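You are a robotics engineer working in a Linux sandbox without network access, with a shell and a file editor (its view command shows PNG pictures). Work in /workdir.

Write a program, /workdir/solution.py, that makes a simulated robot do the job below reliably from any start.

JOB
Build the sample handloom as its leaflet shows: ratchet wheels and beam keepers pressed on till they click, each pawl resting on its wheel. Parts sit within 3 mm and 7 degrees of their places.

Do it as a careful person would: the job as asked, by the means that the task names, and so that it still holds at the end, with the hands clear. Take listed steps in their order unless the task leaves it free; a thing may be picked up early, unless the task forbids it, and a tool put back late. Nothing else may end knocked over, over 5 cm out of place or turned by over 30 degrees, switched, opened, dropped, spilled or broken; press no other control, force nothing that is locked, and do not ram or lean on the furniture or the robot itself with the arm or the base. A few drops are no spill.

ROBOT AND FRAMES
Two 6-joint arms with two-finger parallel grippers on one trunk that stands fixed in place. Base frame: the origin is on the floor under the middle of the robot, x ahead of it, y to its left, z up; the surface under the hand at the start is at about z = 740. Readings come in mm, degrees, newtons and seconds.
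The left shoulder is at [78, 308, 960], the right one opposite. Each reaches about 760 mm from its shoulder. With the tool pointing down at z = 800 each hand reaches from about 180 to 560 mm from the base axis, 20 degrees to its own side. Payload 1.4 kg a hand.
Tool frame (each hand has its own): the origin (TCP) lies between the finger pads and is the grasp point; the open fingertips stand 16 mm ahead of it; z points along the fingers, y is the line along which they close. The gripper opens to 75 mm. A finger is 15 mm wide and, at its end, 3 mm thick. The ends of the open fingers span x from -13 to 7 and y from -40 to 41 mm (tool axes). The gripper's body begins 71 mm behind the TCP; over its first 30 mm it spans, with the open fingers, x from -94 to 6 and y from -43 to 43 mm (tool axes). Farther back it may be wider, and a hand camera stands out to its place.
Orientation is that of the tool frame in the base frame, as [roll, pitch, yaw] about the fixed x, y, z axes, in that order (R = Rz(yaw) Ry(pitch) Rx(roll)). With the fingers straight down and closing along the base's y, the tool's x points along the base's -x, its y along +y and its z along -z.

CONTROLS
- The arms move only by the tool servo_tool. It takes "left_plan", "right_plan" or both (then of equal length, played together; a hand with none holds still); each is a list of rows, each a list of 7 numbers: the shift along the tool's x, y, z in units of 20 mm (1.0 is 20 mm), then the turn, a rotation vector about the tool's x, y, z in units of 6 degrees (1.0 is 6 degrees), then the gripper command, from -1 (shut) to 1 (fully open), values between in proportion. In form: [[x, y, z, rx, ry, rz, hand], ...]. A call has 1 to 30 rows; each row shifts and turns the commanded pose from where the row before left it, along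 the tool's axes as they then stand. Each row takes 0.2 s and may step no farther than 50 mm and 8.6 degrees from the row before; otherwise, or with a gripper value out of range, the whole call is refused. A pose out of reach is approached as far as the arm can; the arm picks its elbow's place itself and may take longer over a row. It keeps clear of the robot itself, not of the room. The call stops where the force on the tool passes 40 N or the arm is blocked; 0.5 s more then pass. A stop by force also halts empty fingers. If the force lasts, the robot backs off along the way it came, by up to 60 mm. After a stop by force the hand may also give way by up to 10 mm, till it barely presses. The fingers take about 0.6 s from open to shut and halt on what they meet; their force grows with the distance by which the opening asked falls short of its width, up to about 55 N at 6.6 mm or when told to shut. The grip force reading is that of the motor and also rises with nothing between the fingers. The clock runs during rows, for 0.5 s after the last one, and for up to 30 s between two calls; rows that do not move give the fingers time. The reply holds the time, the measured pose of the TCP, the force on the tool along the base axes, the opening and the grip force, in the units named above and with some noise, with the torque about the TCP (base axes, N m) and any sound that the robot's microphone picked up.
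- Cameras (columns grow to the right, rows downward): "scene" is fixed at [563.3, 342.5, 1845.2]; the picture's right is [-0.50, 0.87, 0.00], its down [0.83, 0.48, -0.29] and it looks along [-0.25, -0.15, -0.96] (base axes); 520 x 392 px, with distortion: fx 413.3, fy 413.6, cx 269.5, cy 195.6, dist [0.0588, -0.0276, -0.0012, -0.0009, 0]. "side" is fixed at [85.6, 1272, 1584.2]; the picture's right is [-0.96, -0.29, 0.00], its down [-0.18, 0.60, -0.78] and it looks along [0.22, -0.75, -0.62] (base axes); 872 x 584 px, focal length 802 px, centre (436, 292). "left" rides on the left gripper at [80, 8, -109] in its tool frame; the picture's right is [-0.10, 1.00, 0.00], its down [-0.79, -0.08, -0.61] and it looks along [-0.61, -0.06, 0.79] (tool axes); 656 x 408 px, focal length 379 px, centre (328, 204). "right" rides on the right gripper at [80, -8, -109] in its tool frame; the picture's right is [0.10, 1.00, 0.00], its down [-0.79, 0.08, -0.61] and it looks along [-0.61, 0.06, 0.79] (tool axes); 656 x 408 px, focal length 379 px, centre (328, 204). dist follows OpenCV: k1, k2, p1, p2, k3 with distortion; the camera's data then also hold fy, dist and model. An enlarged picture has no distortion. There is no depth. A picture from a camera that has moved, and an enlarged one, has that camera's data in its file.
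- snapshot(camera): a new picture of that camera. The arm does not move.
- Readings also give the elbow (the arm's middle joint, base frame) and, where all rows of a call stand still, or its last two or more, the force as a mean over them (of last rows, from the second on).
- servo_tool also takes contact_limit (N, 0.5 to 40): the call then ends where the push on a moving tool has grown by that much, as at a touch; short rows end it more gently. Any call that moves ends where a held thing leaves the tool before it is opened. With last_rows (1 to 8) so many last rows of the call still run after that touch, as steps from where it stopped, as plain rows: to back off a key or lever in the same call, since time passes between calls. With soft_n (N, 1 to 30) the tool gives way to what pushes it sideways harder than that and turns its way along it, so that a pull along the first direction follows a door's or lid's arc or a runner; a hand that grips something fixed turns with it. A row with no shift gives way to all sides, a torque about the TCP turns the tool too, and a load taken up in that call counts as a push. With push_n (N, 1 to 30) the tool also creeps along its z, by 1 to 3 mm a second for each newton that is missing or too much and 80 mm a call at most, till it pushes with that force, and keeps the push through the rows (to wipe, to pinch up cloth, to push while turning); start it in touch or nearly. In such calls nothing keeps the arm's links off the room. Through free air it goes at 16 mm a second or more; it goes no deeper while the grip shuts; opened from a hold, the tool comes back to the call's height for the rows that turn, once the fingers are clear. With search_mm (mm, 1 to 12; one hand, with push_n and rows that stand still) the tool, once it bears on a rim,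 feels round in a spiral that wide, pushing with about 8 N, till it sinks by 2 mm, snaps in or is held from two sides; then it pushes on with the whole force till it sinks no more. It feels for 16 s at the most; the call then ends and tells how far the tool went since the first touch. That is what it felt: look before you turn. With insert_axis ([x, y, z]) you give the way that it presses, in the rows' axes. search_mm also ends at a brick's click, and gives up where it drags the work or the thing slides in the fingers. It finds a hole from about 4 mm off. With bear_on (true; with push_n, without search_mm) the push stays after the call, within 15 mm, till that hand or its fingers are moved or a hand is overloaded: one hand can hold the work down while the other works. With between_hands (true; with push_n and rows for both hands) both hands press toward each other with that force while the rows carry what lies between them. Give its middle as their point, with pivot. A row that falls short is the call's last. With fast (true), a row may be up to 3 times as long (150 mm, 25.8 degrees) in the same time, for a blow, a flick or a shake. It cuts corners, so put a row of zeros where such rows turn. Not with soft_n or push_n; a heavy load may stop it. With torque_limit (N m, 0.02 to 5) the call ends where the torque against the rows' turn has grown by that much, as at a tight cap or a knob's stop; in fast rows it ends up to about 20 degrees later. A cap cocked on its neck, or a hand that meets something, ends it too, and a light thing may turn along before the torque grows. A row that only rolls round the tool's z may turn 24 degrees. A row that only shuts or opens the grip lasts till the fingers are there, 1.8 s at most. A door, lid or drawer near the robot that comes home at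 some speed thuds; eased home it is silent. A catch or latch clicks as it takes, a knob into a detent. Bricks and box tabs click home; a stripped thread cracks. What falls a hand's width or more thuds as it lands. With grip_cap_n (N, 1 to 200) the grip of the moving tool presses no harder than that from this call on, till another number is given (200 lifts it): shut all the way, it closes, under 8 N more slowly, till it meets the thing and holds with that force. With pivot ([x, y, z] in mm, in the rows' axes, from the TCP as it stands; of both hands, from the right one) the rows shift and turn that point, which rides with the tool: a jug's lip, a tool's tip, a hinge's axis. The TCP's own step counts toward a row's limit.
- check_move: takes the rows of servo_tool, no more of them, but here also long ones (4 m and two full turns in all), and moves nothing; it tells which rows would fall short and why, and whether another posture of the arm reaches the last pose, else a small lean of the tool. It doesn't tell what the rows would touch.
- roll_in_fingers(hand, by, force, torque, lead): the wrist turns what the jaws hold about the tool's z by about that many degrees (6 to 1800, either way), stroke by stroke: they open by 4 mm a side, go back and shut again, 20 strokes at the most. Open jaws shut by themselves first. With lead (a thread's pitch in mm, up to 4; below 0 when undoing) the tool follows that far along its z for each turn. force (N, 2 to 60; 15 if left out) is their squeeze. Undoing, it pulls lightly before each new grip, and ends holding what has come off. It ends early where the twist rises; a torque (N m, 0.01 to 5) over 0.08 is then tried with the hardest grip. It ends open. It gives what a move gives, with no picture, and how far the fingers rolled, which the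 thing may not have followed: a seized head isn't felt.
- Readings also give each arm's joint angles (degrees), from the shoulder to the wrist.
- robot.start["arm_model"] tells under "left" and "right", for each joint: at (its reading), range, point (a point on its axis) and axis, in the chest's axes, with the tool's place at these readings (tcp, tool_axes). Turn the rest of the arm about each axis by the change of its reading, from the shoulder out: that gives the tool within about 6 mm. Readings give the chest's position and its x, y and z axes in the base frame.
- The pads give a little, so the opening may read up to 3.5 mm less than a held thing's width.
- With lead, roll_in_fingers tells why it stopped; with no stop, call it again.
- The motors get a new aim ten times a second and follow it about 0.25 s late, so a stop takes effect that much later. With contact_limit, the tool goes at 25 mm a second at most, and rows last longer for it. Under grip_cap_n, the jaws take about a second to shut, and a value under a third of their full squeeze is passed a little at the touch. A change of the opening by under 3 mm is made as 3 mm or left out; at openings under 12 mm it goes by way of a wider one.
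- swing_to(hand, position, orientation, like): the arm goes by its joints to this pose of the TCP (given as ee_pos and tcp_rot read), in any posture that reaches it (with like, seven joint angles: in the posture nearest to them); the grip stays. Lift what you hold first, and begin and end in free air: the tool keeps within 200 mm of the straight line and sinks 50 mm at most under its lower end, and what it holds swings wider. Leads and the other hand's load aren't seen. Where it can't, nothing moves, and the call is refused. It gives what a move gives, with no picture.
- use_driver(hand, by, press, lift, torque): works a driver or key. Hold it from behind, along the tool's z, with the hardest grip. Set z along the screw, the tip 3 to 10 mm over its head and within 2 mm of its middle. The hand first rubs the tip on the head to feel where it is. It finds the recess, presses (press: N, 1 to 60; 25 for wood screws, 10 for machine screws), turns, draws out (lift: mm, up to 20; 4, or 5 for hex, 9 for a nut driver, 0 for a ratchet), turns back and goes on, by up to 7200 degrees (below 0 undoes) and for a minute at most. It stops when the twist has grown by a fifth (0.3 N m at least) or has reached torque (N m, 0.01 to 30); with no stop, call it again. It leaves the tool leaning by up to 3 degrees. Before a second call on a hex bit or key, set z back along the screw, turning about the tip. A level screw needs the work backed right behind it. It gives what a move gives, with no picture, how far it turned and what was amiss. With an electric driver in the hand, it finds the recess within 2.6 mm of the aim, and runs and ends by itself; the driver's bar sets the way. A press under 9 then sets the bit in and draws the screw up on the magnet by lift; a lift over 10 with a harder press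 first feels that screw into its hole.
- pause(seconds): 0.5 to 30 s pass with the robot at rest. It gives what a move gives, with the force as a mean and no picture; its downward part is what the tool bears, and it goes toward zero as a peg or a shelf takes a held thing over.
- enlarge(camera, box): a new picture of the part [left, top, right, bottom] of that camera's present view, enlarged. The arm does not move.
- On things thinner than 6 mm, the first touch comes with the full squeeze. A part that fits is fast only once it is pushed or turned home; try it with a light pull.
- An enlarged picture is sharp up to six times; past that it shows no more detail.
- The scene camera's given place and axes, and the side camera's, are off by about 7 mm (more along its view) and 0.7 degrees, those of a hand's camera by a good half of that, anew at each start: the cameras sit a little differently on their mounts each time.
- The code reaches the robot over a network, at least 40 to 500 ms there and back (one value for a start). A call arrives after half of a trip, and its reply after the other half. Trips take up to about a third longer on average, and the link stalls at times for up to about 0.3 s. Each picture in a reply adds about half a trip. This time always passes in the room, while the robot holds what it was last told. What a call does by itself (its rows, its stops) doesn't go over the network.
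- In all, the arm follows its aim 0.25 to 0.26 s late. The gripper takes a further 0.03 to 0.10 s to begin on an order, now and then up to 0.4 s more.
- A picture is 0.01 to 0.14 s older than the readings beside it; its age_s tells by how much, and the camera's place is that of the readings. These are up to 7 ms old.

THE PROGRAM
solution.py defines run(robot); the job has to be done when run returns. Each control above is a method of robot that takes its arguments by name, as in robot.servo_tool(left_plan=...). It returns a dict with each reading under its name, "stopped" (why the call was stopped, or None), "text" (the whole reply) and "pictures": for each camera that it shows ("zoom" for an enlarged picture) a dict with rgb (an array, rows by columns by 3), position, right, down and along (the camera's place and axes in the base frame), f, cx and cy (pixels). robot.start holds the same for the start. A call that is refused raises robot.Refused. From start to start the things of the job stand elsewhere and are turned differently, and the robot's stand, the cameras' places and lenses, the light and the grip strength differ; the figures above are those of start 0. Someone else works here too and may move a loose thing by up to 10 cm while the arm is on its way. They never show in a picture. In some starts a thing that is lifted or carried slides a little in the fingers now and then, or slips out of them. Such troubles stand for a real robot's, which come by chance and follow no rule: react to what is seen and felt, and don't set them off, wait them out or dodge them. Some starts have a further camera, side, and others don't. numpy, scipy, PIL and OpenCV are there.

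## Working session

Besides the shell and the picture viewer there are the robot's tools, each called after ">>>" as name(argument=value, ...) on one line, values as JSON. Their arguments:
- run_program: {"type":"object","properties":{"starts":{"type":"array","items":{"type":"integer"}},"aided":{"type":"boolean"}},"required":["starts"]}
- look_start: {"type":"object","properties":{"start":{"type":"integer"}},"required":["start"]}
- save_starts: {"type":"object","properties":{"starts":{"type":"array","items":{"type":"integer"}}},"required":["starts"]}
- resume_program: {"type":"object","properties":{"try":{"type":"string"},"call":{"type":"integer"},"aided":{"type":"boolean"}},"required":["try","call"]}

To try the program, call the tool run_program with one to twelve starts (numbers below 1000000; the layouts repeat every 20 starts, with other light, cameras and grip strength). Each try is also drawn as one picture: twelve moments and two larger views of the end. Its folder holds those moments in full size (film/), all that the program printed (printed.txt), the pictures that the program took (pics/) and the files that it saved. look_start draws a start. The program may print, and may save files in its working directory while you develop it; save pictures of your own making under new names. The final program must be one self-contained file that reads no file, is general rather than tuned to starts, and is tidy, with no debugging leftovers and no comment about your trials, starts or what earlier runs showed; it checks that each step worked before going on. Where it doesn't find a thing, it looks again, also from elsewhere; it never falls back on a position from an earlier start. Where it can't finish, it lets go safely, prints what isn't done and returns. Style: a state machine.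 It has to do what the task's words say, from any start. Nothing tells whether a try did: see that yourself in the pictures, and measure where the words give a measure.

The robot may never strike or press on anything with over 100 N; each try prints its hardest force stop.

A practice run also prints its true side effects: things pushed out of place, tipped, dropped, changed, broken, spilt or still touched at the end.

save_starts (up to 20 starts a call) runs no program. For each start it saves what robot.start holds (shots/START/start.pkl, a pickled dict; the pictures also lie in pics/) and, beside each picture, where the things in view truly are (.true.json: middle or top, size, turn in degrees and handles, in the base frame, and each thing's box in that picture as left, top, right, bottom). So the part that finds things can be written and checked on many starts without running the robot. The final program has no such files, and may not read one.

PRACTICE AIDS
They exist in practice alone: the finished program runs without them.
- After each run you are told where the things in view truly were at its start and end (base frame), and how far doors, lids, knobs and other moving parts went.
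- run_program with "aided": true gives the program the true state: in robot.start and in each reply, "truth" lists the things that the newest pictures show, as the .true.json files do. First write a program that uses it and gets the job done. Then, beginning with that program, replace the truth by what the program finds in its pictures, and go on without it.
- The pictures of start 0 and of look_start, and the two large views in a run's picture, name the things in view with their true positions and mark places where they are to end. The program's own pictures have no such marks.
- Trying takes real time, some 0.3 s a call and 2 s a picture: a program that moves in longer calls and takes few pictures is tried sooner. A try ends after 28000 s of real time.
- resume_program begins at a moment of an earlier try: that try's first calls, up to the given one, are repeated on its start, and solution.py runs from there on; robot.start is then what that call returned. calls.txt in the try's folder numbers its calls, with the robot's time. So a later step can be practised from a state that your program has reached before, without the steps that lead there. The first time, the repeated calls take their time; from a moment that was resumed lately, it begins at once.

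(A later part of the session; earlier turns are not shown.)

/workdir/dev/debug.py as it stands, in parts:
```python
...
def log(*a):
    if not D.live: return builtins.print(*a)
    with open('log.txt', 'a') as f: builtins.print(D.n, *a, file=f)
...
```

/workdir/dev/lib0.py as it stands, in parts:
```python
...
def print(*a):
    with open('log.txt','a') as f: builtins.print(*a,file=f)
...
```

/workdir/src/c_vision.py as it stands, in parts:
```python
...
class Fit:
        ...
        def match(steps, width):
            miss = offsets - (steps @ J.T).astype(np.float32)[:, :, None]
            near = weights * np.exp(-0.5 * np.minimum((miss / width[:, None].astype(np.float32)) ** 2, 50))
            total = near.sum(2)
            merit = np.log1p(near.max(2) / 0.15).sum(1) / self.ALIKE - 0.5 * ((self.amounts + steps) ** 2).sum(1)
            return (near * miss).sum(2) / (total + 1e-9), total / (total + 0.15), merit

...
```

View /workdir/v/a.png

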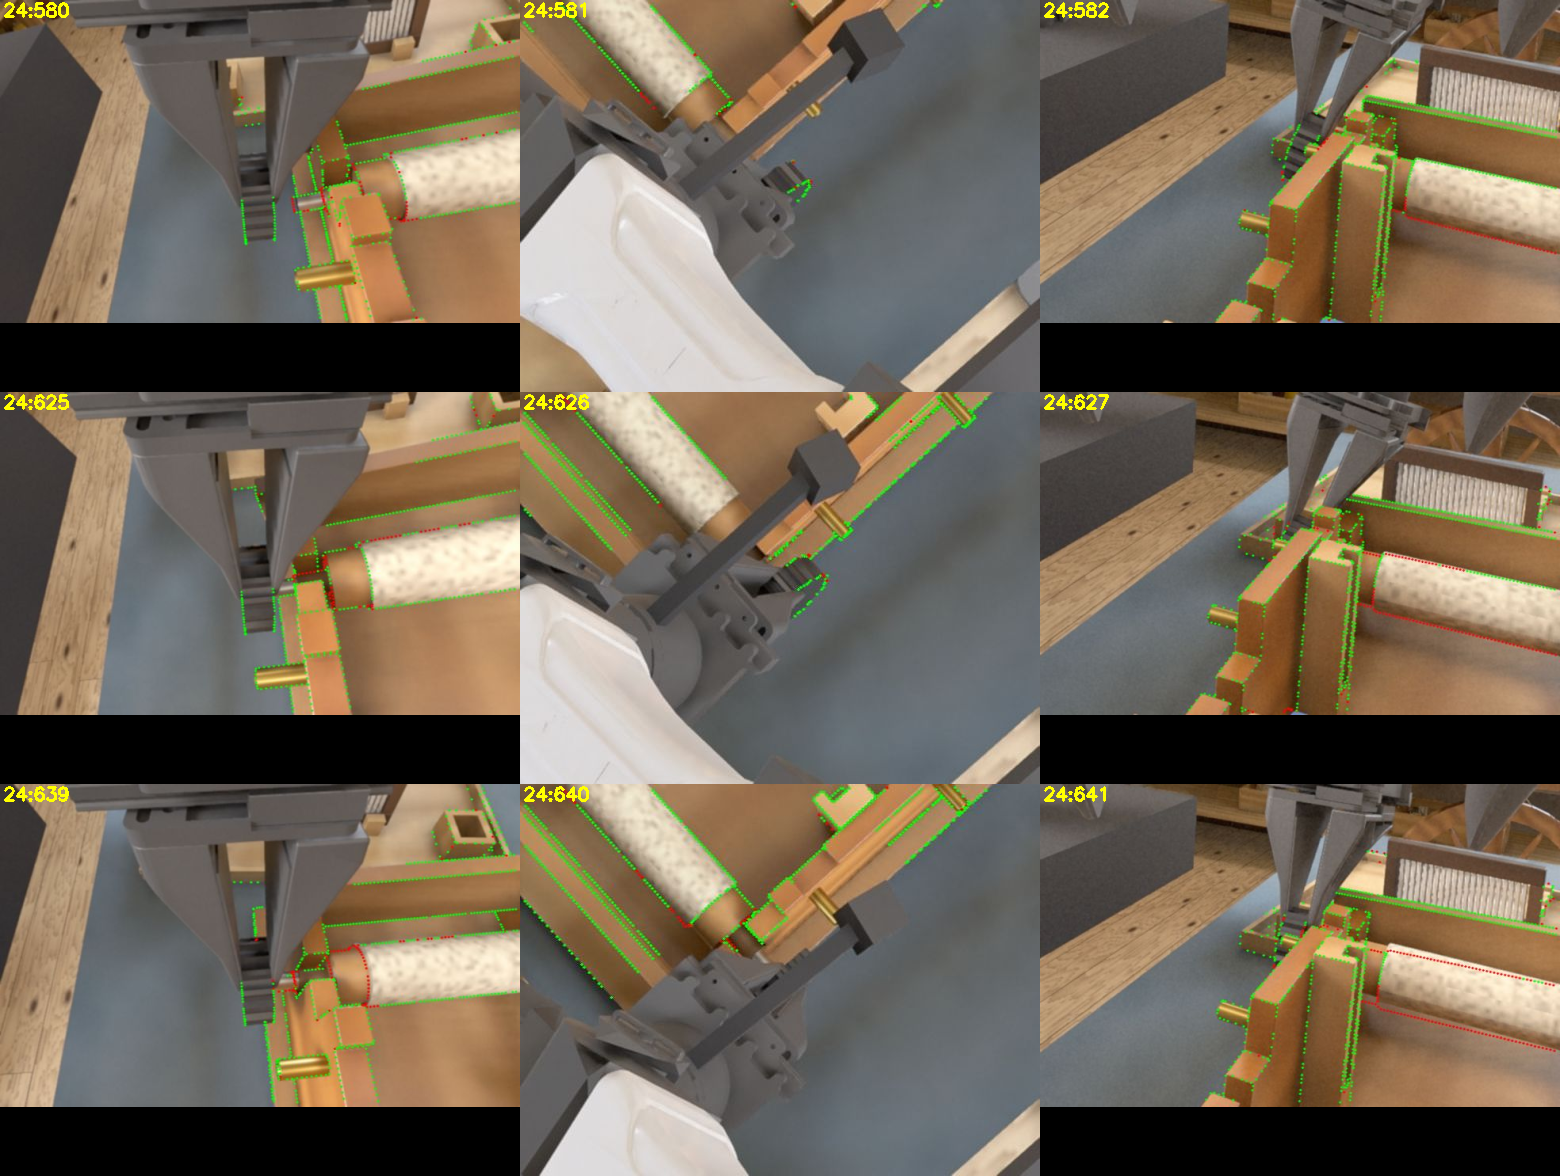

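```bash
cd /workdir && cat > dev/tr.py <<'E'
# tr.py RUN START part : compact traces of attempts
import sys,re
run,starts,part=sys.argv[1],sys.argv[2].split(','),sys.argv[3]
for st in starts:
    cur=[]
    for l in open('/workdir/runs/%s_start%s/log.txt'%(run,st)):
        m=re.match(r'(\d+) +(L|B\d+(?:\[.*?\])?|hover|measure).*?at \[(.*?)\]',l)
        if m:
            u,v,w=map(float,m.group(3).split()); k=m.group(2); k=re.sub(r'\[.*\]','s',k)[:4] if k[0]=='B' else k[0]
            cur.append('%s %.0f,%.0f,%.0f'%(k,u,v,w))
        if 'ATTEMPT' in l:
            if part in l: 
                i=max(j for j,c in enumerate(cur) if c[0]=='h'); c=cur[i:]; c=[x for j,x in enumerate(c) if j==0 or x!=c[j-1]]
                print(st,l.split()[0],l.split()[-1],' '.join(c[:int(sys.argv[4]) if len(sys.argv)>4 else 60]).replace('-0,','0,'))
            cur=[]
E
python3 dev/tr.py 046 25,30,33 wheel; python3 dev/tr.py 046 33 pawl
```

```text
25 792 True h 0,3,27 L -1,3,26 L -1,3,22 L 1,3,21 L 0,2,18 L 1,3,17 L 1,3,16 B4 1,3,11 L 0,2,10 L 1,2,9 B8 0,3,1 L 1,3,4 B8 0,3,1 L 1,2,4 B8 0,3,-0 L 0,3,2 B8 0,3,-1 L 0,3,2 B8 0,3,-1 L 0,2,2 B8 -1,3,-1 L 0,2,2 B8 -1,3,-2 L 0,2,2 B8 -1,3,-1 L 0,2,1 B8 -1,3,-2 L 0,2,1 B8 -1,3,-2 L 0,3,1 B8 -1,3,-2 L 0,2,1 B8 -1,3,-2 L 0,2,1 B8 -1,3,-2 L 0,2,1 B8 -1,3,-2 L -1,2,1 B8 -1,3,-2 L -1,3,1 B8 -2,3,-2 L -1,2,1 B8 -2,3,-3 L -1,2,0 B8 -2,3,-3 L -2,2,0 B8 -2,3,-3 m 2,4,1 B4s 2,3,2 B5s 2,4,2 B3 2,4,2 B4 2,4,2 B5 2,4,2 B6 2,4,1 B7 2,4,1 m 0,1,3
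25 994 True h 0,2,28 L 1,4,26 L -1,4,22 L -1,2,21 B4 -1,2,17 L -1,2,20 B4 -1,1,17 L 0,1,17 L 0,2,16 B4 0,2,13 L 0,0,10 L 0,0,10 B8 0,1,2 L -1,1,5 B8 0,1,2 L -1,0,5 B8 0,1,2 L -1,1,5 B8 0,1,2 L -1,1,5 B8 0,1,1 L -1,0,4 B8 0,1,1 L -1,1,4 B8 0,1,1 L 0,0,4 B8 0,1,1 L 0,0,4 B8 0,1,1 L 0,1,4 B8 1,1,1 L 0,0,4 B8 0,1,0 L 0,0,4 B8 0,1,0 L 0,0,4 B8 1,1,0 L 0,1,3 B8 0,1,-0 L 0,1,3 B8 1,1,-0 L 0,1,3 B8 1,1,-0 L 0,1,2 B8 1,1,-1 L 0,1,2 B8 1,1,-1 L 1,1,2 B8 1,1,-1 L 1,1,2 B8 2,1,-1 L 1,1,2 B8 2,1,-1 L 0,1,2 B8 2,1,-1 L 1,1,1 B8 2,0,-1 L 1,0,2 B8 2,1,-1 L 1,0,2
30 696 True h 0,3,27 L -1,3,27 L 0,2,24 L 0,4,22 L 1,3,21 L 2,3,21 B4 1,3,19 B4 2,3,18 B4 3,4,18 m 1,4,15 B4s 0,4,15 B4s 0,2,15 B4s -1,-2,12 B4s -1,-2,11 B5s 0,-2,10 B5s -1,-1,1 B3 0,-1,2 B4 0,-1,1 B5 0,-1,0 B6 0,0,0 B7 0,0,-0 m 0,-1,2
30 819 True h -1,3,27 L 1,3,25 L 1,3,22 L -2,4,20 L 0,3,20 B4 0,3,16 L -1,3,19 B4 -1,3,17 L -1,3,19 B4 -1,4,16 L -1,3,19 B4 -2,3,16 L -1,3,19 B4 -2,3,16 m -1,3,15 B4s 1,1,13 B4s 1,0,9 B5s 0,0,8 B5s 0,1,1 B3 0,1,2 B4 0,2,1 B5 0,2,0 B6 -1,2,0 B7 -1,2,-0 m 0,0,1
33 680 True h -1,3,27 L 0,3,26 L 0,3,22 L 0,3,22 L 0,3,20 B4 0,4,16 L -1,4,19 B4 -1,4,15 L -1,4,18 B4 -1,5,15 L -1,5,18 B4 -1,5,15 L -1,4,18 B4 -2,4,16 B4 -1,5,15 B4 -2,5,15 m 1,5,14 B4s 1,5,14 B4s 0,3,14 B4s 0,0,11 B5s 1,0,9 B5s 0,1,-0 B3 0,3,0 B4 1,3,-0 B5 1,3,-1 B6 0,3,-1 B7 1,3,-1 B7 1,3,-2 m 1,5,2
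33 823 True h 0,3,26 L 1,4,25 L 0,4,21 L 0,3,20 L -1,2,19 L 0,2,17 L 0,2,15 B4 0,2,12 L 1,2,10 L 0,1,9 B8 1,2,1 L 0,2,4 B8 1,3,1 L 0,3,3 B8 1,3,-0 L 0,3,3 B8 1,3,-0 L 0,3,2 B8 1,3,-0 L 0,3,2 B8 1,3,-1 L 0,3,2 B8 2,2,-1 L 0,3,2 B8 1,3,-1 L 0,3,1 B8 2,2,-1 m -5,4,-0 B4s -4,4,1 B4s -5,4,1 B4s -5,3,1 B5s -4,4,0 B3 -5,4,1 B4 -5,4,1 B5 -5,4,0 B6 -4,4,-0 B7 -4,3,-0 m -2,2,2
33 1259 True h 0,2,26 L 0,2,25 L 0,3,23 L 0,3,23 L 0,3,22 B4 -1,1,12 L 0,2,14 B4 -1,2,10 L 0,0,6 L 0,1,4 B8 -2,2,-4 m 0,-1,-2 B4s 0,-1,0 B4s 0,-1,-0 B4s 0,-2,0 B5s 0,-1,-1 B3 1,-1,0 B4 0,-1,-0 B5 2,-1,-0 B6 0,-1,-1 B7 0,-1,-1 m 0,-1,-1
33 1336 True h 0,2,26 L 1,4,25 L -1,4,22 L 0,4,21 L -1,4,18 L -1,4,17 B4 0,4,6 L 1,4,4 L 0,4,3 B8 1,4,-4 m -1,2,-4 B4s -1,2,-3 B5s -1,2,-4 B3 -1,2,-4 B4 -1,2,-4 B5 -1,2,-4 B6 -1,2,-4 B7 -1,2,-5 m -1,3,-2
```

```bash
cd /workdir; wc -l src/*; cat src/0_head.py src/a_geom.py
```

```text
    11 src/0_head.py
   213 src/a_geom.py
   132 src/b_models.py
   333 src/c_vision.py
   243 src/d_arm.py
   116 src/e_plan.py
   344 src/f_loom.py
   355 src/g_world.py
   643 src/h_build.py
  2390 total
import contextlib
import functools
import itertools
import math

import cv2
import numpy as np
from scipy.optimize import least_squares
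from scipy.spatial import ConvexHull
from scipy.spatial.transform import Rotation

# ---------------------------------------------------------------- geometry

X, Y, Z = np.eye(3)


def unit(v):
    v = np.asarray(v, float)
    return v / np.linalg.norm(v, axis=-1, keepdims=True)


def rot(vector):
    """Rotation matrix of a rotation vector in radians."""
    return cv2.Rodrigues(np.asarray(vector, float))[0]


def turn(axis, degrees):
    return rot(np.asarray(axis, float) * math.radians(degrees))


def turns(axis, degrees):
    """Rotation matrices about one axis, for many angles."""
    K, a = np.cross(np.eye(3), axis), np.radians(degrees)[..., None, None]
    return np.eye(3) + np.sin(a) * K + (1 - np.cos(a)) * (K @ K)


def rotvec(R):
    return Rotation.from_matrix(R[..., :3, :3]).as_rotvec()


def angle(R):
    return math.degrees(math.acos(min(1.0, max(-1.0, (R[0, 0] + R[1, 1] + R[2, 2] - 1) / 2))))


def pose(p=(0, 0, 0), R=None):
    T = np.eye(4)
    T[:3, 3] = p
    if R is not None:
        T[:3, :3] = R
    return T


def flat(x, y, z, yaw=0.0):
    return pose((x, y, z), turn(Z, yaw))


def spun(axis, degrees):
    return pose(R=turn(axis, degrees))


def inv(T):
    return pose(-T[:3, :3].T @ T[:3, 3], T[:3, :3].T)


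def apply(T, points):
    """Points as carried by a pose, or by each of a stack of poses."""
    moved = np.asarray(points, float) @ np.swapaxes(T[..., :3, :3], -1, -2)
    return moved + (T[:3, 3] if T.ndim == 2 else T[:, None, :3, 3])


def shifted(T, by):
    moved = T.copy()
    moved[..., :3, 3] += by
    return moved


def twist(step, pivot):
    """The motion that turns by step[3:] about pivot and shifts by step[:3]."""
    R = rot(step[3:])
    return pose(pivot - R @ pivot + step[:3], R)


def untwist(T, pivot):
    return np.r_[apply(T, pivot) - pivot, rotvec(T)]


def between(A, B, share):
    return pose(A[:3, 3] + share * (B[:3, 3] - A[:3, 3]),
                rot(share * rotvec(B[:3, :3] @ A[:3, :3].T)) @ A[:3, :3])


def apart(A, B):
    """Distance in mm and angle in degrees between two poses."""
    return float(np.linalg.norm(A[:3, 3] - B[:3, 3])), angle(A[:3, :3].T @ B[:3, :3])


def line(A, B, step, degrees=3.0):
    """Poses on the straight way from A to B, without A."""
    distance, turned = apart(A, B)
    count = max(1, math.ceil(distance / step), math.ceil(turned / degrees))
    return np.array([between(A, B, (k + 1) / count) for k in range(count)])


def heading(T):
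    return math.degrees(math.atan2(T[1, 0], T[0, 0]))


class Solid:
    """A convex piece: its planes (inside where n.p <= d), corners and edges, and whether these show.

    Of a soft one only the outline shows."""

    def __init__(self, corners, colour, seen=True, soft=False):
        hull = ConvexHull(corners)
        _, first = np.unique(hull.equations.round(4) + 0.0, axis=0, return_index=True)
        self.normals, self.offsets = hull.equations[first, :3], -hull.equations[first, 3]
        self.corners, self.colour, self.round = hull.points[hull.vertices], colour, None
        self.seen, self.soft = seen and not soft, soft
        on = np.abs(self.corners @ self.normals.T - self.offsets) < 1e-2
        ends = [(i, j) for i in range(len(on)) for j in range(i) if (on[i] & on[j]).sum() > 1]
        self.lines, self.faces = [self.corners[[i, j]] for i, j in ends], np.array([on[i] & on[j] for i, j in ends])

    def contour(self, eye):
        """The edges between the faces that an eye sees and those that it doesn't."""
        facing = self.normals @ eye > self.offsets
        return itertools.compress(self.lines, (self.faces & facing).sum(1) == 1)


def box(xs, ys, zs, colour, seen=True):
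    return Solid([(x, y, z) for x in xs for y in ys for z in zs], colour, seen)


def ring(centre, axis, radius, count):
    """Points on a circle, and their tangents."""
    u, v = np.roll(axis, 1), np.roll(axis, 2)
    a = np.arange(count)[:, None] * 2 * math.pi / count
    return centre + radius * (np.cos(a) * u + np.sin(a) * v), np.cos(a) * v - np.sin(a) * u


def rod(centre, axis, span, radius, colour):
    ends = [np.asarray(centre, float) + axis * s for s in span]
    solid = Solid(np.vstack([ring(e, axis, radius, 12)[0] for e in ends]), colour, seen=False)
    solid.round = (ends, axis, radius)
    return solid


def along(a, b, spacing):
    """Points on a line, and their tangents."""
    count = max(1, int(round(np.linalg.norm(b - a) / spacing)))
    return a + (b - a) * (np.arange(count)[:, None] + 0.5) / count, np.tile(unit(b - a), (count, 1))


class Shape:
    """A union of convex solids, with points along the edges that a camera can see.

    holes and lines add edges, fringe is the doubtful zone round it in a picture, and berth the room
    that anything else must leave it."""

    def __init__(self, solids, holes=(), lines=(), spacing=2.0, fringe=-0.3, berth=0.0):
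        self.solids, self.spacing, self.fringe, self.berth = solids, spacing, fringe, berth
        self.normals = np.vstack([s.normals for s in solids])
        self.offsets = np.concatenate([s.offsets for s in solids])
        self.starts = np.cumsum([0] + [len(s.offsets) for s in solids[:-1]])
        self.corners = np.vstack([s.corners for s in solids])
        self.low, self.high = self.corners.min(0), self.corners.max(0)
        self.middle, self.reach = (self.low + self.high) / 2, np.linalg.norm(self.high - self.low) / 2
        rims = [(e, s.round[1], s.round[2]) for s in solids if s.round for e in s.round[0]]
        marks = [along(a, b, spacing) for s in solids if s.seen for a, b in s.lines]
        marks += [ring(c, axis, r, max(16, int(6.3 * r / spacing))) for c, axis, r in rims]
        points, tangents = (np.vstack([m[k] for m in marks] + [np.zeros((0, 3))]) for k in (0, 1))
        keep = self.creased(points, tangents)
        marks = [(points[keep], tangents[keep])] + [ring(np.array(c, float), axis, r, 24) for c, axis, r in holes]
        marks += [along(np.array(a), np.array(b), spacing) for a, b in lines]
        self.points, self.tangents = (np.vstack([m[k] for m in marks]) for k in (0, 1))

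    def probes(self):
        """Points on its corners and edges, to feel for collisions with."""
        spread = []
        for solid in self.solids:
            spacing = max(np.linalg.norm(np.ptp(solid.corners, axis=0)) / 9, 4.5)
            spread += [solid.corners] + [along(a, b, spacing)[0] for a, b in solid.lines
                                         if np.linalg.norm(b - a) > 1.4 * spacing]
        points = np.vstack(spread)
        points = points[np.unique(points // 1.5, axis=0, return_index=True)[1]]
        return points[self.depth(points) > -0.2]

    def depth(self, points):
        """About how far each point lies outside the shape; below zero inside."""
        return np.maximum.reduceat(points @ self.normals.T - self.offsets, self.starts, axis=1).min(1)

    def creased(self, points, tangents):
        """Tells the true edges from seams between solids that lie flush."""
        u = unit(np.cross(tangents, [0.31, 0.53, 0.79]))
        v = np.cross(tangents, u)
        inside = sum(self.depth(points + 0.3 * (math.cos(a) * u + math.sin(a) * v)) < 0
                     for a in np.arange(16) * math.pi / 8 + 0.01)
        return (np.abs(inside - 8) > 1) & (inside < 15)

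    def outline(self, eye):
        """Edge points and tangents as seen from eye, with the outlines of soft and of round solids."""
        marks = [(self.points, self.tangents)]
        marks += [along(a, b, self.spacing) for s in self.solids if s.soft for a, b in s.contour(eye)]
        for (a, b), axis, radius in (s.round for s in self.solids if s.round):
            out = eye - a - axis * ((eye - a) @ axis)
            far = np.linalg.norm(out)
            if far > 1.5 * radius:
                for side in (-1, 1):
                    off = radius / far * (out * radius / far
                                          + side * np.cross(axis, out) * math.sqrt(1 - (radius / far) ** 2))
                    marks.append(along(a + off, b + off, self.spacing))
        return np.vstack([m[0] for m in marks]), np.vstack([m[1] for m in marks])

    def hit(self, eye, rays, grow=0.0):
        """Where along each ray the shape is first met (inf if never), and on which solid."""
        slope = (rays @ self.normals.T).astype(np.float32)
        slope[np.abs(slope) < 1e-7] = 1e-7
        at = (self.offsets + grow - self.normals @ eye).astype(np.float32) / slope
        enter = np.maximum.reduceat(np.where(slope < 0, at, -np.inf), self.starts, axis=1)
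        leave = np.minimum.reduceat(np.where(slope > 0, at, np.inf), self.starts, axis=1)
        enter = np.where((enter < leave) & (leave > 0), enter, np.inf)
        return enter.min(1), enter.argmin(1)
```

```bash
cd /workdir; cat src/g_world.py
```

```text
# ---------------------------------------------------------------- what is where

class World:
    """The arms and the things as far as they are known, and the ways of looking at them."""

    def __init__(self, robot):
        self.robot = robot
        self.arms = [Arm(robot, name) for name in ('left', 'right')]
        self.trunk = Thing('trunk', TRUNK, pose())
        self.things = [Thing('table', SHAPES['table'], flat(0, 0, TABLE)), self.trunk, Thing('shoulders', SHOULDERS, pose())]
        self.overhead = camera_pose(robot.start['pictures']['scene'])
        self.built = {}

    def named(self, name):
        return [t for t in self.things if t.name == name]

    @property
    def base(self):
        return self.named('base')[0]

    @property
    def holders(self):
        return [t for t in self.things if t.name in FLOORS]

    def riders(self, holder):
        return [holder] + [t for t in self.things if t.holder is holder]

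    def other(self, arm):
        return next(a for a in self.arms if a is not arm)

    def nearest(self, point):
        return min(self.arms, key=lambda arm: np.linalg.norm(arm.nominal[:3, 3] - point))

    def holder_under(self, part):
        """The tray or base that a part lies on, if any."""
        return next((t for t in self.holders
                     if (np.abs(apply(inv(t.T) @ part.T, part.shape.middle) - t.shape.middle)
                         < (t.shape.high - t.shape.low) / 2)[:2].all()), None)

    def build_in(self, part, seat):
        self.built[part], part.T, part.holder = seat, self.base.T @ seat, self.base

    def bodies(self):
        return [t for arm in self.arms for t in arm.body()]

    def mover(self, arm, opening=None):
        things = self.things + self.other(arm).body()
        return Mover(arm, things, max(arm.opening, arm.asked) if opening is None else opening, arm.load, arm.grip)

    def travel(self, arm, q):
        arm.watching = False
        arm.play(self.mover(arm).rows(arm.aim, q))
        if apart(arm.tool, arm.aimed)[0] > 12:
            arm.aim = arm.q

    def reach(self, arm, tool):
        """Takes the tool from anywhere to a pose in free air."""
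        arm.local = np.eye(4)
        q = arm.joints(tool)
        if not np.isfinite(strain(q)):
            raise Setback('out of reach')
        self.travel(arm, q)

    def park(self, arm):
        arm.local = np.eye(4)
        if np.abs(arm.aim - arm.parked).max() > 1:
            self.travel(arm, arm.parked)

    def zoomed(self, camera, T, point=None, size=None):
        """A view from a camera at T: all of it, or the part that is size mm high round a point."""
        whole = View(self.robot.start['pictures'][camera], T)
        middle, extent = whole.size / 2, whole.size
        if point is not None:
            middle, depth = whole.project(point)
            extent = whole.size * np.clip(size * whole.f / depth / whole.size[1], 1 / 6, 1)
        corner = np.clip(middle - extent / 2, 0, whole.size - extent)
        reply = self.robot.enlarge(camera=camera, box=np.r_[corner, corner + extent].round().astype(int).tolist())
        return View(reply['pictures']['zoom'], T)

    def sliding(self, holder, shift, degrees):
        return Freedom(self.riders(holder), apply(holder.T, holder.shape.middle), (shift, shift, 0), (0, 0, degrees))

    def unseen(self, things):
        """All that may hide some things from above."""
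        return [t for t in self.things if t not in things] + self.bodies()

    def locate(self, view, holder, centre, span, yaws):
        """Looks for a tray, the base or the leaflet, with what it holds, up to span from centre."""
        things, level, options = self.riders(holder), TABLE - holder.shape.low[2], []
        group, known = [(t.shape, inv(holder.T) @ t.T) for t in things], self.unseen(things)

        def put(T):
            for thing, (_, local) in zip(things, group):
                thing.T = T @ local
        taken = [apply(t.T, t.shape.middle) for t in self.holders if t is not holder]
        found = [T for _, T in hunt(view, group, known, (*centre, level), span, 8, yaws, 24)
                 if all(np.linalg.norm((apply(T, holder.shape.middle) - point)[:2]) > 200 for point in taken)]
        before = holder.T
        for T in found[:4]:
            put(hunt(view, group, known, T[:3, 3], (60, 60), 4, heading(T) + np.arange(-8, 9, 2), 1)[0][1])
            fit = Fit([view], things, known + things, [Freedom(things, holder.T[:3, 3], (8, 8, 0), (0, 0, 2)),
                                                       Freedom(things, holder.T[:3, 3], (0, 0, 6), (0.6, 0.6, 0))], 24)
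            if fit.support[holder] > 0.4:
                options.append((fit.score, flat(*holder.T[:2, 3], level, heading(holder.T))))
        put(max(options, key=lambda option: option[0], default=(0, before))[1])
        if not options:
            raise Setback(f'the {holder.name} is not to be seen')

    def survey(self):
        """Finds the big things in the picture from above, and that camera's true pose with them."""
        del self.things[3:]
        whole = self.zoomed('scene', self.overhead)
        for name, yaws in (('fittings tray', range(0, 360, 8)), ('base', range(0, 180, 8)),
                           ('frame tray', range(0, 360, 8)), ('leaflet', range(-48, 49, 8))):
            holder = Thing(name, SHAPES[name], pose())
            self.things += [holder] + [Thing(kind, SHAPES[kind], T, holder) for kind, T in PACKING.get(name, [])]
            self.locate(whole, holder, (520, 250), (350, 750), yaws)
        views = [whole] + [self.zoomed('scene', self.overhead, apply(t.T, t.shape.middle), 380) for t in self.holders]
        big, middle = self.holders + self.named('leaflet'), self.base.T[:3, 3]
        freedoms = [Freedom(views + self.things[3:], middle, (12, 12, 0), (0, 0, 0.7)),
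                    Freedom(views, middle, (0, 0, 10), (0.7, 0.7, 0))]
        Fit(views, big + [self.trunk], self.things + self.bodies(), freedoms + [self.sliding(t, 4, 1) for t in big], 64)
        self.overhead = whole.T

    def refit(self, holder):
        """Looks from above where a tray or the base stands now."""
        for _ in range(2):
            view = self.zoomed('scene', self.overhead, apply(holder.T, holder.shape.middle), 420)
            fit = Fit([view], self.riders(holder), self.things + self.bodies(), [self.sliding(holder, 5, 1.5)], 48)
            if fit.support[holder] > 0.6:
                return
            self.locate(self.zoomed('scene', self.overhead), holder, holder.T[:2, 3], (250, 250),
                        heading(holder.T) + np.arange(-64, 65, 8))

    def vantage(self, arm, point, bearing, slope, distance):
        """The tool pose from which the hand's camera sees a point past the fingers; bearing is from the arm's foot."""
        x, y = point[:2] - arm.nominal[:2, 3]
        R = turn(Z, math.degrees(math.atan2(y, x)) + bearing) @ turn(Y, slope - 69) @ DOWN
        return pose(point - R @ (distance * turn(Y, -21) @ Z + arm.mount[:3, 3]), R)

    def calibrate(self, arm):
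        """Finds where the camera sits on the hand by the fingers, and the arm's errors by the things."""
        tray = self.named('frame tray' if arm.side > 0 else 'fittings tray')[0]
        near, far = apply(tray.T, tray.shape.middle), self.base.T[:3, 3]
        shots = [(0.5, 0, 55), (0.0, 0, 75), (0.2, 75, 65), (0.2, -75, 65), (1.0, 0, 50), (0.4, 45, 45), (0.4, -45, 45),
                 (0.0, 0, 40)]
        fingers, nominal, pictures = arm.body()[:3], arm.mount, []
        for thing in fingers:
            thing.T = inv(arm.tool) @ thing.T
        for share, bearing, slope in shots:
            qs = arm.joints(np.array([self.vantage(arm, near + share * (far - near), bearing, slope, d) for d in (400, 450, 500)]))
            qs = qs[np.isfinite(strain(qs))]
            lower = arm.joints(shifted(arm.links(qs)[3], (20, 0, -45)))
            qs = qs[self.mover(arm).room(np.where(np.isfinite(lower), lower, qs)) > 15] if len(qs) else qs
            if len(qs):
                self.travel(arm, qs[0])
                pictures.append(self.robot.snapshot(camera=arm.name)['pictures'][arm.name])
                views = [View(p, nominal) for p in pictures]
                Fit(views, fingers[:2], fingers, [Freedom(views, nominal[:3, 3], (1.9, 1.9, 4), 0.25, nominal[:3, :3])], 16)
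                arm.mount = views[0].T
                view = View(pictures[-1], arm.tool @ arm.mount)
                riding = self.riding(arm, view)
                seen = self.holders + [t for t in self.things if t.name.endswith(('side', 'beam'))]
                fit = Fit([view], seen, self.things + riding.members[1:] + self.other(arm).body(), [riding], 100, 150)
                if fit.share(seen) > 0.5:
                    arm.learn(view.T, riding.basis @ fit.spread @ riding.basis.T)
        if len(arm.sightings) < 3:
            raise Setback(f'the {arm.name} camera does not show the things')

    @staticmethod
    def riding(arm, view):
        """The freedom of a hand's camera, with all that rides with it."""
        freedom = Freedom([view] + arm.body()[:3] + ([arm.load] if arm.load else []), arm.tool[:3, 3], 1, 1)
        freedom.basis = arm.camera_doubt()
        return freedom

    def watch(self, arm, point, things, eye, slopes=(12, 25, 38, 52, 68)):
        """Brings a free hand to where its camera shows some things round a point, from another side than an eye."""
        arm.local, arm.watching, options = np.eye(4), False, []
        stands = itertools.product(range(-100, 101, 20), slopes, (250, 320, 400, 480, 560, 640))
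        qs = arm.joints(np.array([self.vantage(arm, point, *stand) for stand in stands]))
        qs = qs[strain(qs) < 2]
        qs = qs[self.mover(arm, OPEN).room(qs, 24.0) > 23] if len(qs) else qs
        points = [apply(t.T, t.shape.points) for t in things]
        points = [p[np.argsort(np.linalg.norm(p - point, axis=1))[:360:8]] for p in points]
        screens, sight = self.things + self.other(arm).body(), unit(point - eye)
        for q in qs:
            lens = (arm.links(q)[3, 0] @ arm.mount)[:3, 3]
            seen = [(cast(lens, p - lens, screens, lambda t: t.shape.fringe)[0] > 0.997).mean() + 0.02 for p in points]
            across = np.linalg.norm(np.cross(unit(point - lens), sight))
            options.append((seen[0] * np.mean(seen[1:] or 1) * across / (1 + strain(q) + np.abs(q - arm.aim).max() / 200), q))
        if options:
            self.travel(arm, max(options, key=lambda option: option[0])[1])
            arm.watching = True
            if arm.asked < OPEN:
                arm.jaws(OPEN)

    def show(self, point, thing, eye=None):
        """Has one hand watch a thing round a point, with the other one parked. Tells which, if either can."""
        for arm in (self.nearest(point), self.other(self.nearest(point))):
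            self.park(self.other(arm))
            self.watch(arm, point, [thing], self.overhead[:3, 3] if eye is None else eye, (35, 45, 55, 68))
            if arm.watching:
                return arm
        return None

    def look(self, arm, parts=(), freedoms=(), starts=12, close=None, slack=1.5):
        """Fits the trays, the loom, the hand's load and some more parts to a picture from the hand.

        The part close is also looked at from above, and by the other hand if that is watching. The load may have
        slid in the fingers by about slack mm."""
        views = [View(self.robot.snapshot(camera=arm.name)['pictures'][arm.name], arm.tool @ arm.mount)]
        riding, tool, other = self.riding(arm, views[0]), arm.tool, self.other(arm)
        freedoms = [riding, *freedoms] + [self.sliding(t, 1.5, 0.4) for t in self.holders]
        for part, seat in self.built.items():
            part.T = self.base.T @ seat
            freedoms.append(Freedom([part], part.T[:3, 3], *PLAY[part.name.split()[-1]], self.base.T[:3, :3]))
        rocking = [t for t in self.built if not t.name.endswith(('side', 'post', 'heddle'))]
        freedoms.append(Freedom(rocking, self.base.T[:3, 3], (0, 1.5, 0), 0, self.base.T[:3, :3]))
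        parts = list(dict.fromkeys([*parts, *self.holders, *self.built]))
        if close:
            field = apply(close.T, close.shape.middle), close.shape.reach + 170
            views.append(self.zoomed('scene', self.overhead, *field))
            if other.watching:
                views.append(self.zoomed(other.name, other.tool @ other.mount, *field))
                freedoms.append(self.riding(other, views[-1]))
        if arm.load:
            slipped = untwist(arm.grip @ inv(arm.flush), np.zeros(3)) * (1, 0, 1, 0, 1, 0)
            arm.load.T = tool @ twist(slipped, np.zeros(3)) @ arm.flush
            along_x, _, along_z = slack + 0.012 * np.ptp(apply(arm.grip, arm.load.shape.corners), axis=0)
            freedoms.append(Freedom([arm.load], tool[:3, 3], (along_x, 0.4, along_z), (0.5, 2 * slack, 0.5), tool[:3, :3]))
            parts.append(arm.load)
        fit = Fit(views, parts, self.things + riding.members[1:4] + arm.body()[3:] + other.body(), freedoms, starts, 160)
        for seeing, view in zip((arm, other), views[::2]):
            seeing.local = view.T @ inv(seeing.camera(seeing.q, seeing.errors))
        if arm.load:
            arm.grip = inv(arm.tool) @ arm.load.T
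        return fit


class Search:
    """Finds a part anew that is not where it was thought to be."""

    TILE, LIKELY, SURE = 240.0, 0.45, 0.6

    def __init__(self, world, part, misses):
        """misses holds the points at which it was found before, to no avail."""
        self.world, self.part, self.shape, self.misses = world, part, part.shape, misses
        self.known, self.last = [t for t in world.things if t is not part], part.T
        self.middle = np.r_[apply(part.T, self.shape.middle)[:2], TABLE + 15]

    def doubt(self, point):
        """Grows for each miss at a point, and far from the trays, the base and where the part was last."""
        far = min(np.linalg.norm(point - self.middle), *(t.shape.depth(apply(inv(t.T), [point]))[0] for t in self.world.holders))
        return 0.08 * sum(np.linalg.norm(point - miss) < 12 for miss in self.misses) + max(far - 50, 0) / 400

    def from_above(self, point, size):
        for arm in self.world.arms:
            self.world.park(arm)
        view = self.world.zoomed('scene', self.world.overhead, point, size)
        view.screens = self.world.bodies()
        return view

    def from_hand(self, point, size, eye=None):
        arm = self.world.show(point, Thing(self.part.name, self.shape, pose(point - self.shape.middle)), eye)
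        if not arm:
            return None
        self.world.look(arm, starts=24)
        view = self.world.zoomed(arm.name, arm.tool @ arm.mount, point, size)
        view.screens = arm.body()[:3]
        return view

    def guesses(self, seeing, centre):
        """The likeliest poses at which the part lies round centre, with their scores."""
        view = seeing(centre, self.TILE + 2.2 * self.shape.reach)
        if not view:
            return
        clues = Clues(view, self.known, self.shape, centre, 0.55 * self.TILE)
        for R in attitudes(self.part.name, False):
            chart = clues.chart(R)
            ray, height = clues.ray(chart), -((self.shape.corners - self.shape.middle) @ R[2]).min()
            point = view.eye + ray * (min(cast(view.eye, ray[None], self.known)[0][0], 2000) + height / min(ray[2], -0.1))
            if np.linalg.norm(point - centre) < self.TILE:
                yield chart.max() - self.doubt(point), pose(point - R @ self.shape.middle, R)

    def candidates(self, views, point):
        """Some poses round a point, unlike each other, that agree with the views."""
        shape, span = self.shape, 21 + self.shape.reach / 8
        clues = [Clues(view, self.known, shape, point, 1.5 * span) for view in views]
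        grid = point + span * np.array(list(itertools.product(np.linspace(-1, 1, 19), repeat=3)))
        grid = grid[grid[:, 2] > TABLE + 3]
        cells, Rs, found, poses = [c.cells(grid) for c in clues], attitudes(self.part.name, True), [], []
        for R in Rs[np.argsort([-clues[0].chart(R).max() for R in Rs])[:400]]:
            scores = sum(c.chart(R)[where] for c, where in zip(clues, cells))
            found.append((scores.max(), pose(grid[scores.argmax()] - R @ shape.middle, R)))
        for _, T in sorted(found, key=lambda option: -option[0]):
            if len(poses) < 10 and all(shape.depth(apply(inv(T) @ other, shape.corners)).max() > 3 for other in poses):
                poses.append(T)
        return poses

    def freedom(self):
        half = (self.shape.high - self.shape.low) / 2
        return Freedom([self.part], apply(self.part.T, self.shape.middle), 2.5, 180 / np.sqrt(half @ half - half ** 2), self.part.T[:3, :3])

    def polish(self, views, T, jolt=0.0):
        """Fits the part to the views, from about the pose T. Tells how well it fits and rests on things, and its pose."""
        part, cameras = self.part, [view.T for view in views]
        part.T = T
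        self.freedom().move(jolt * np.ones(6))
        fit = Fit(views, [part], self.world.things, [self.freedom()] + [Freedom([v], v.eye, 0.8, 0) for v in views[1:]], 16, 140)
        shares = [(marks.trust > 0.55).sum() / (len(marks.trust) + 8) for marks in fit.marks if len(marks.trust) > 8]
        for view, camera in zip(views, cameras):
            view.T = camera
        gap = Obstacles(self.known).room([(self.shape, part.T[None])], 30.0)[0]
        return sum(shares) / max(len(shares), 2) - max((gap - 2) / 25, (-gap - 2) / 10, 0), part.T

    def identify(self, views, guess):
        """The best of the poses round a guess, with its score."""
        options = [self.polish(views, T) for T in [guess] + self.candidates(views, apply(guess, self.shape.middle))]
        rng = np.random.default_rng(0)
        for k in range(18):
            options.sort(key=lambda option: -option[0])
            options.append(self.polish(views, options[k % 3][1], rng.normal(size=6) * (k > 2)))
        score, T = max(options, key=lambda option: option[0])
        return score - self.doubt(apply(T, self.shape.middle)), T

    def examine(self, guess):
        """Looks at a place from above, and with a hand from two sides."""
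        point, size, self.part.T = apply(guess, self.shape.middle), 2 * self.shape.reach + 80, guess
        views = [self.from_above(point, size)]
        for _ in range(2):
            views += filter(None, [self.from_hand(point, size, views[-1].eye)])
        return self.identify(views, guess) if len(views) > 1 else (0.0, guess)

    def run(self):
        """Looks round where the part was last, then all over the table, and at last with the hands. Tells whether it found it."""
        world, across = self.world, unit(np.cross(self.world.overhead[:3, 0], Z))
        tiles = [self.middle + self.TILE * (i * across + j * np.cross(across, Z)) for i in range(-5, 6) for j in range(-5, 6)]
        tiles = sorted((p for p in tiles if p[0] > 80 and np.linalg.norm(p - world.nearest(p).nominal[:3, 3]) < 720),
                       key=lambda p: np.linalg.norm(p - self.middle))
        best, tried = (0.0, self.last), []
        guesses = [(self.LIKELY + 0.1, self.last)] if self.last[2, 3] < TABLE + 130 else []
        for seeing, centres in ((self.from_above, tiles[:1]), (self.from_above, tiles[1:]), (self.from_hand, tiles[:9])):
            guesses += [guess for centre in centres for guess in self.guesses(seeing, centre)]
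            enough = len(tried) + (2 if len(centres) == 1 else 4)
            for score, T in sorted(guesses, key=lambda guess: -guess[0]):
                point = apply(T, self.shape.middle)
                fresh = all(np.linalg.norm(point - other) > 20 for other in tried)
                if fresh and score >= self.LIKELY and len(tried) < enough and best[0] < self.SURE + 0.1:
                    tried.append(point)
                    best = max(best, self.examine(T), key=lambda option: option[0])
            if best[0] > self.SURE:
                break
        self.part.T = best[1] if best[0] > self.SURE else self.last
        return best[0] > self.SURE
```

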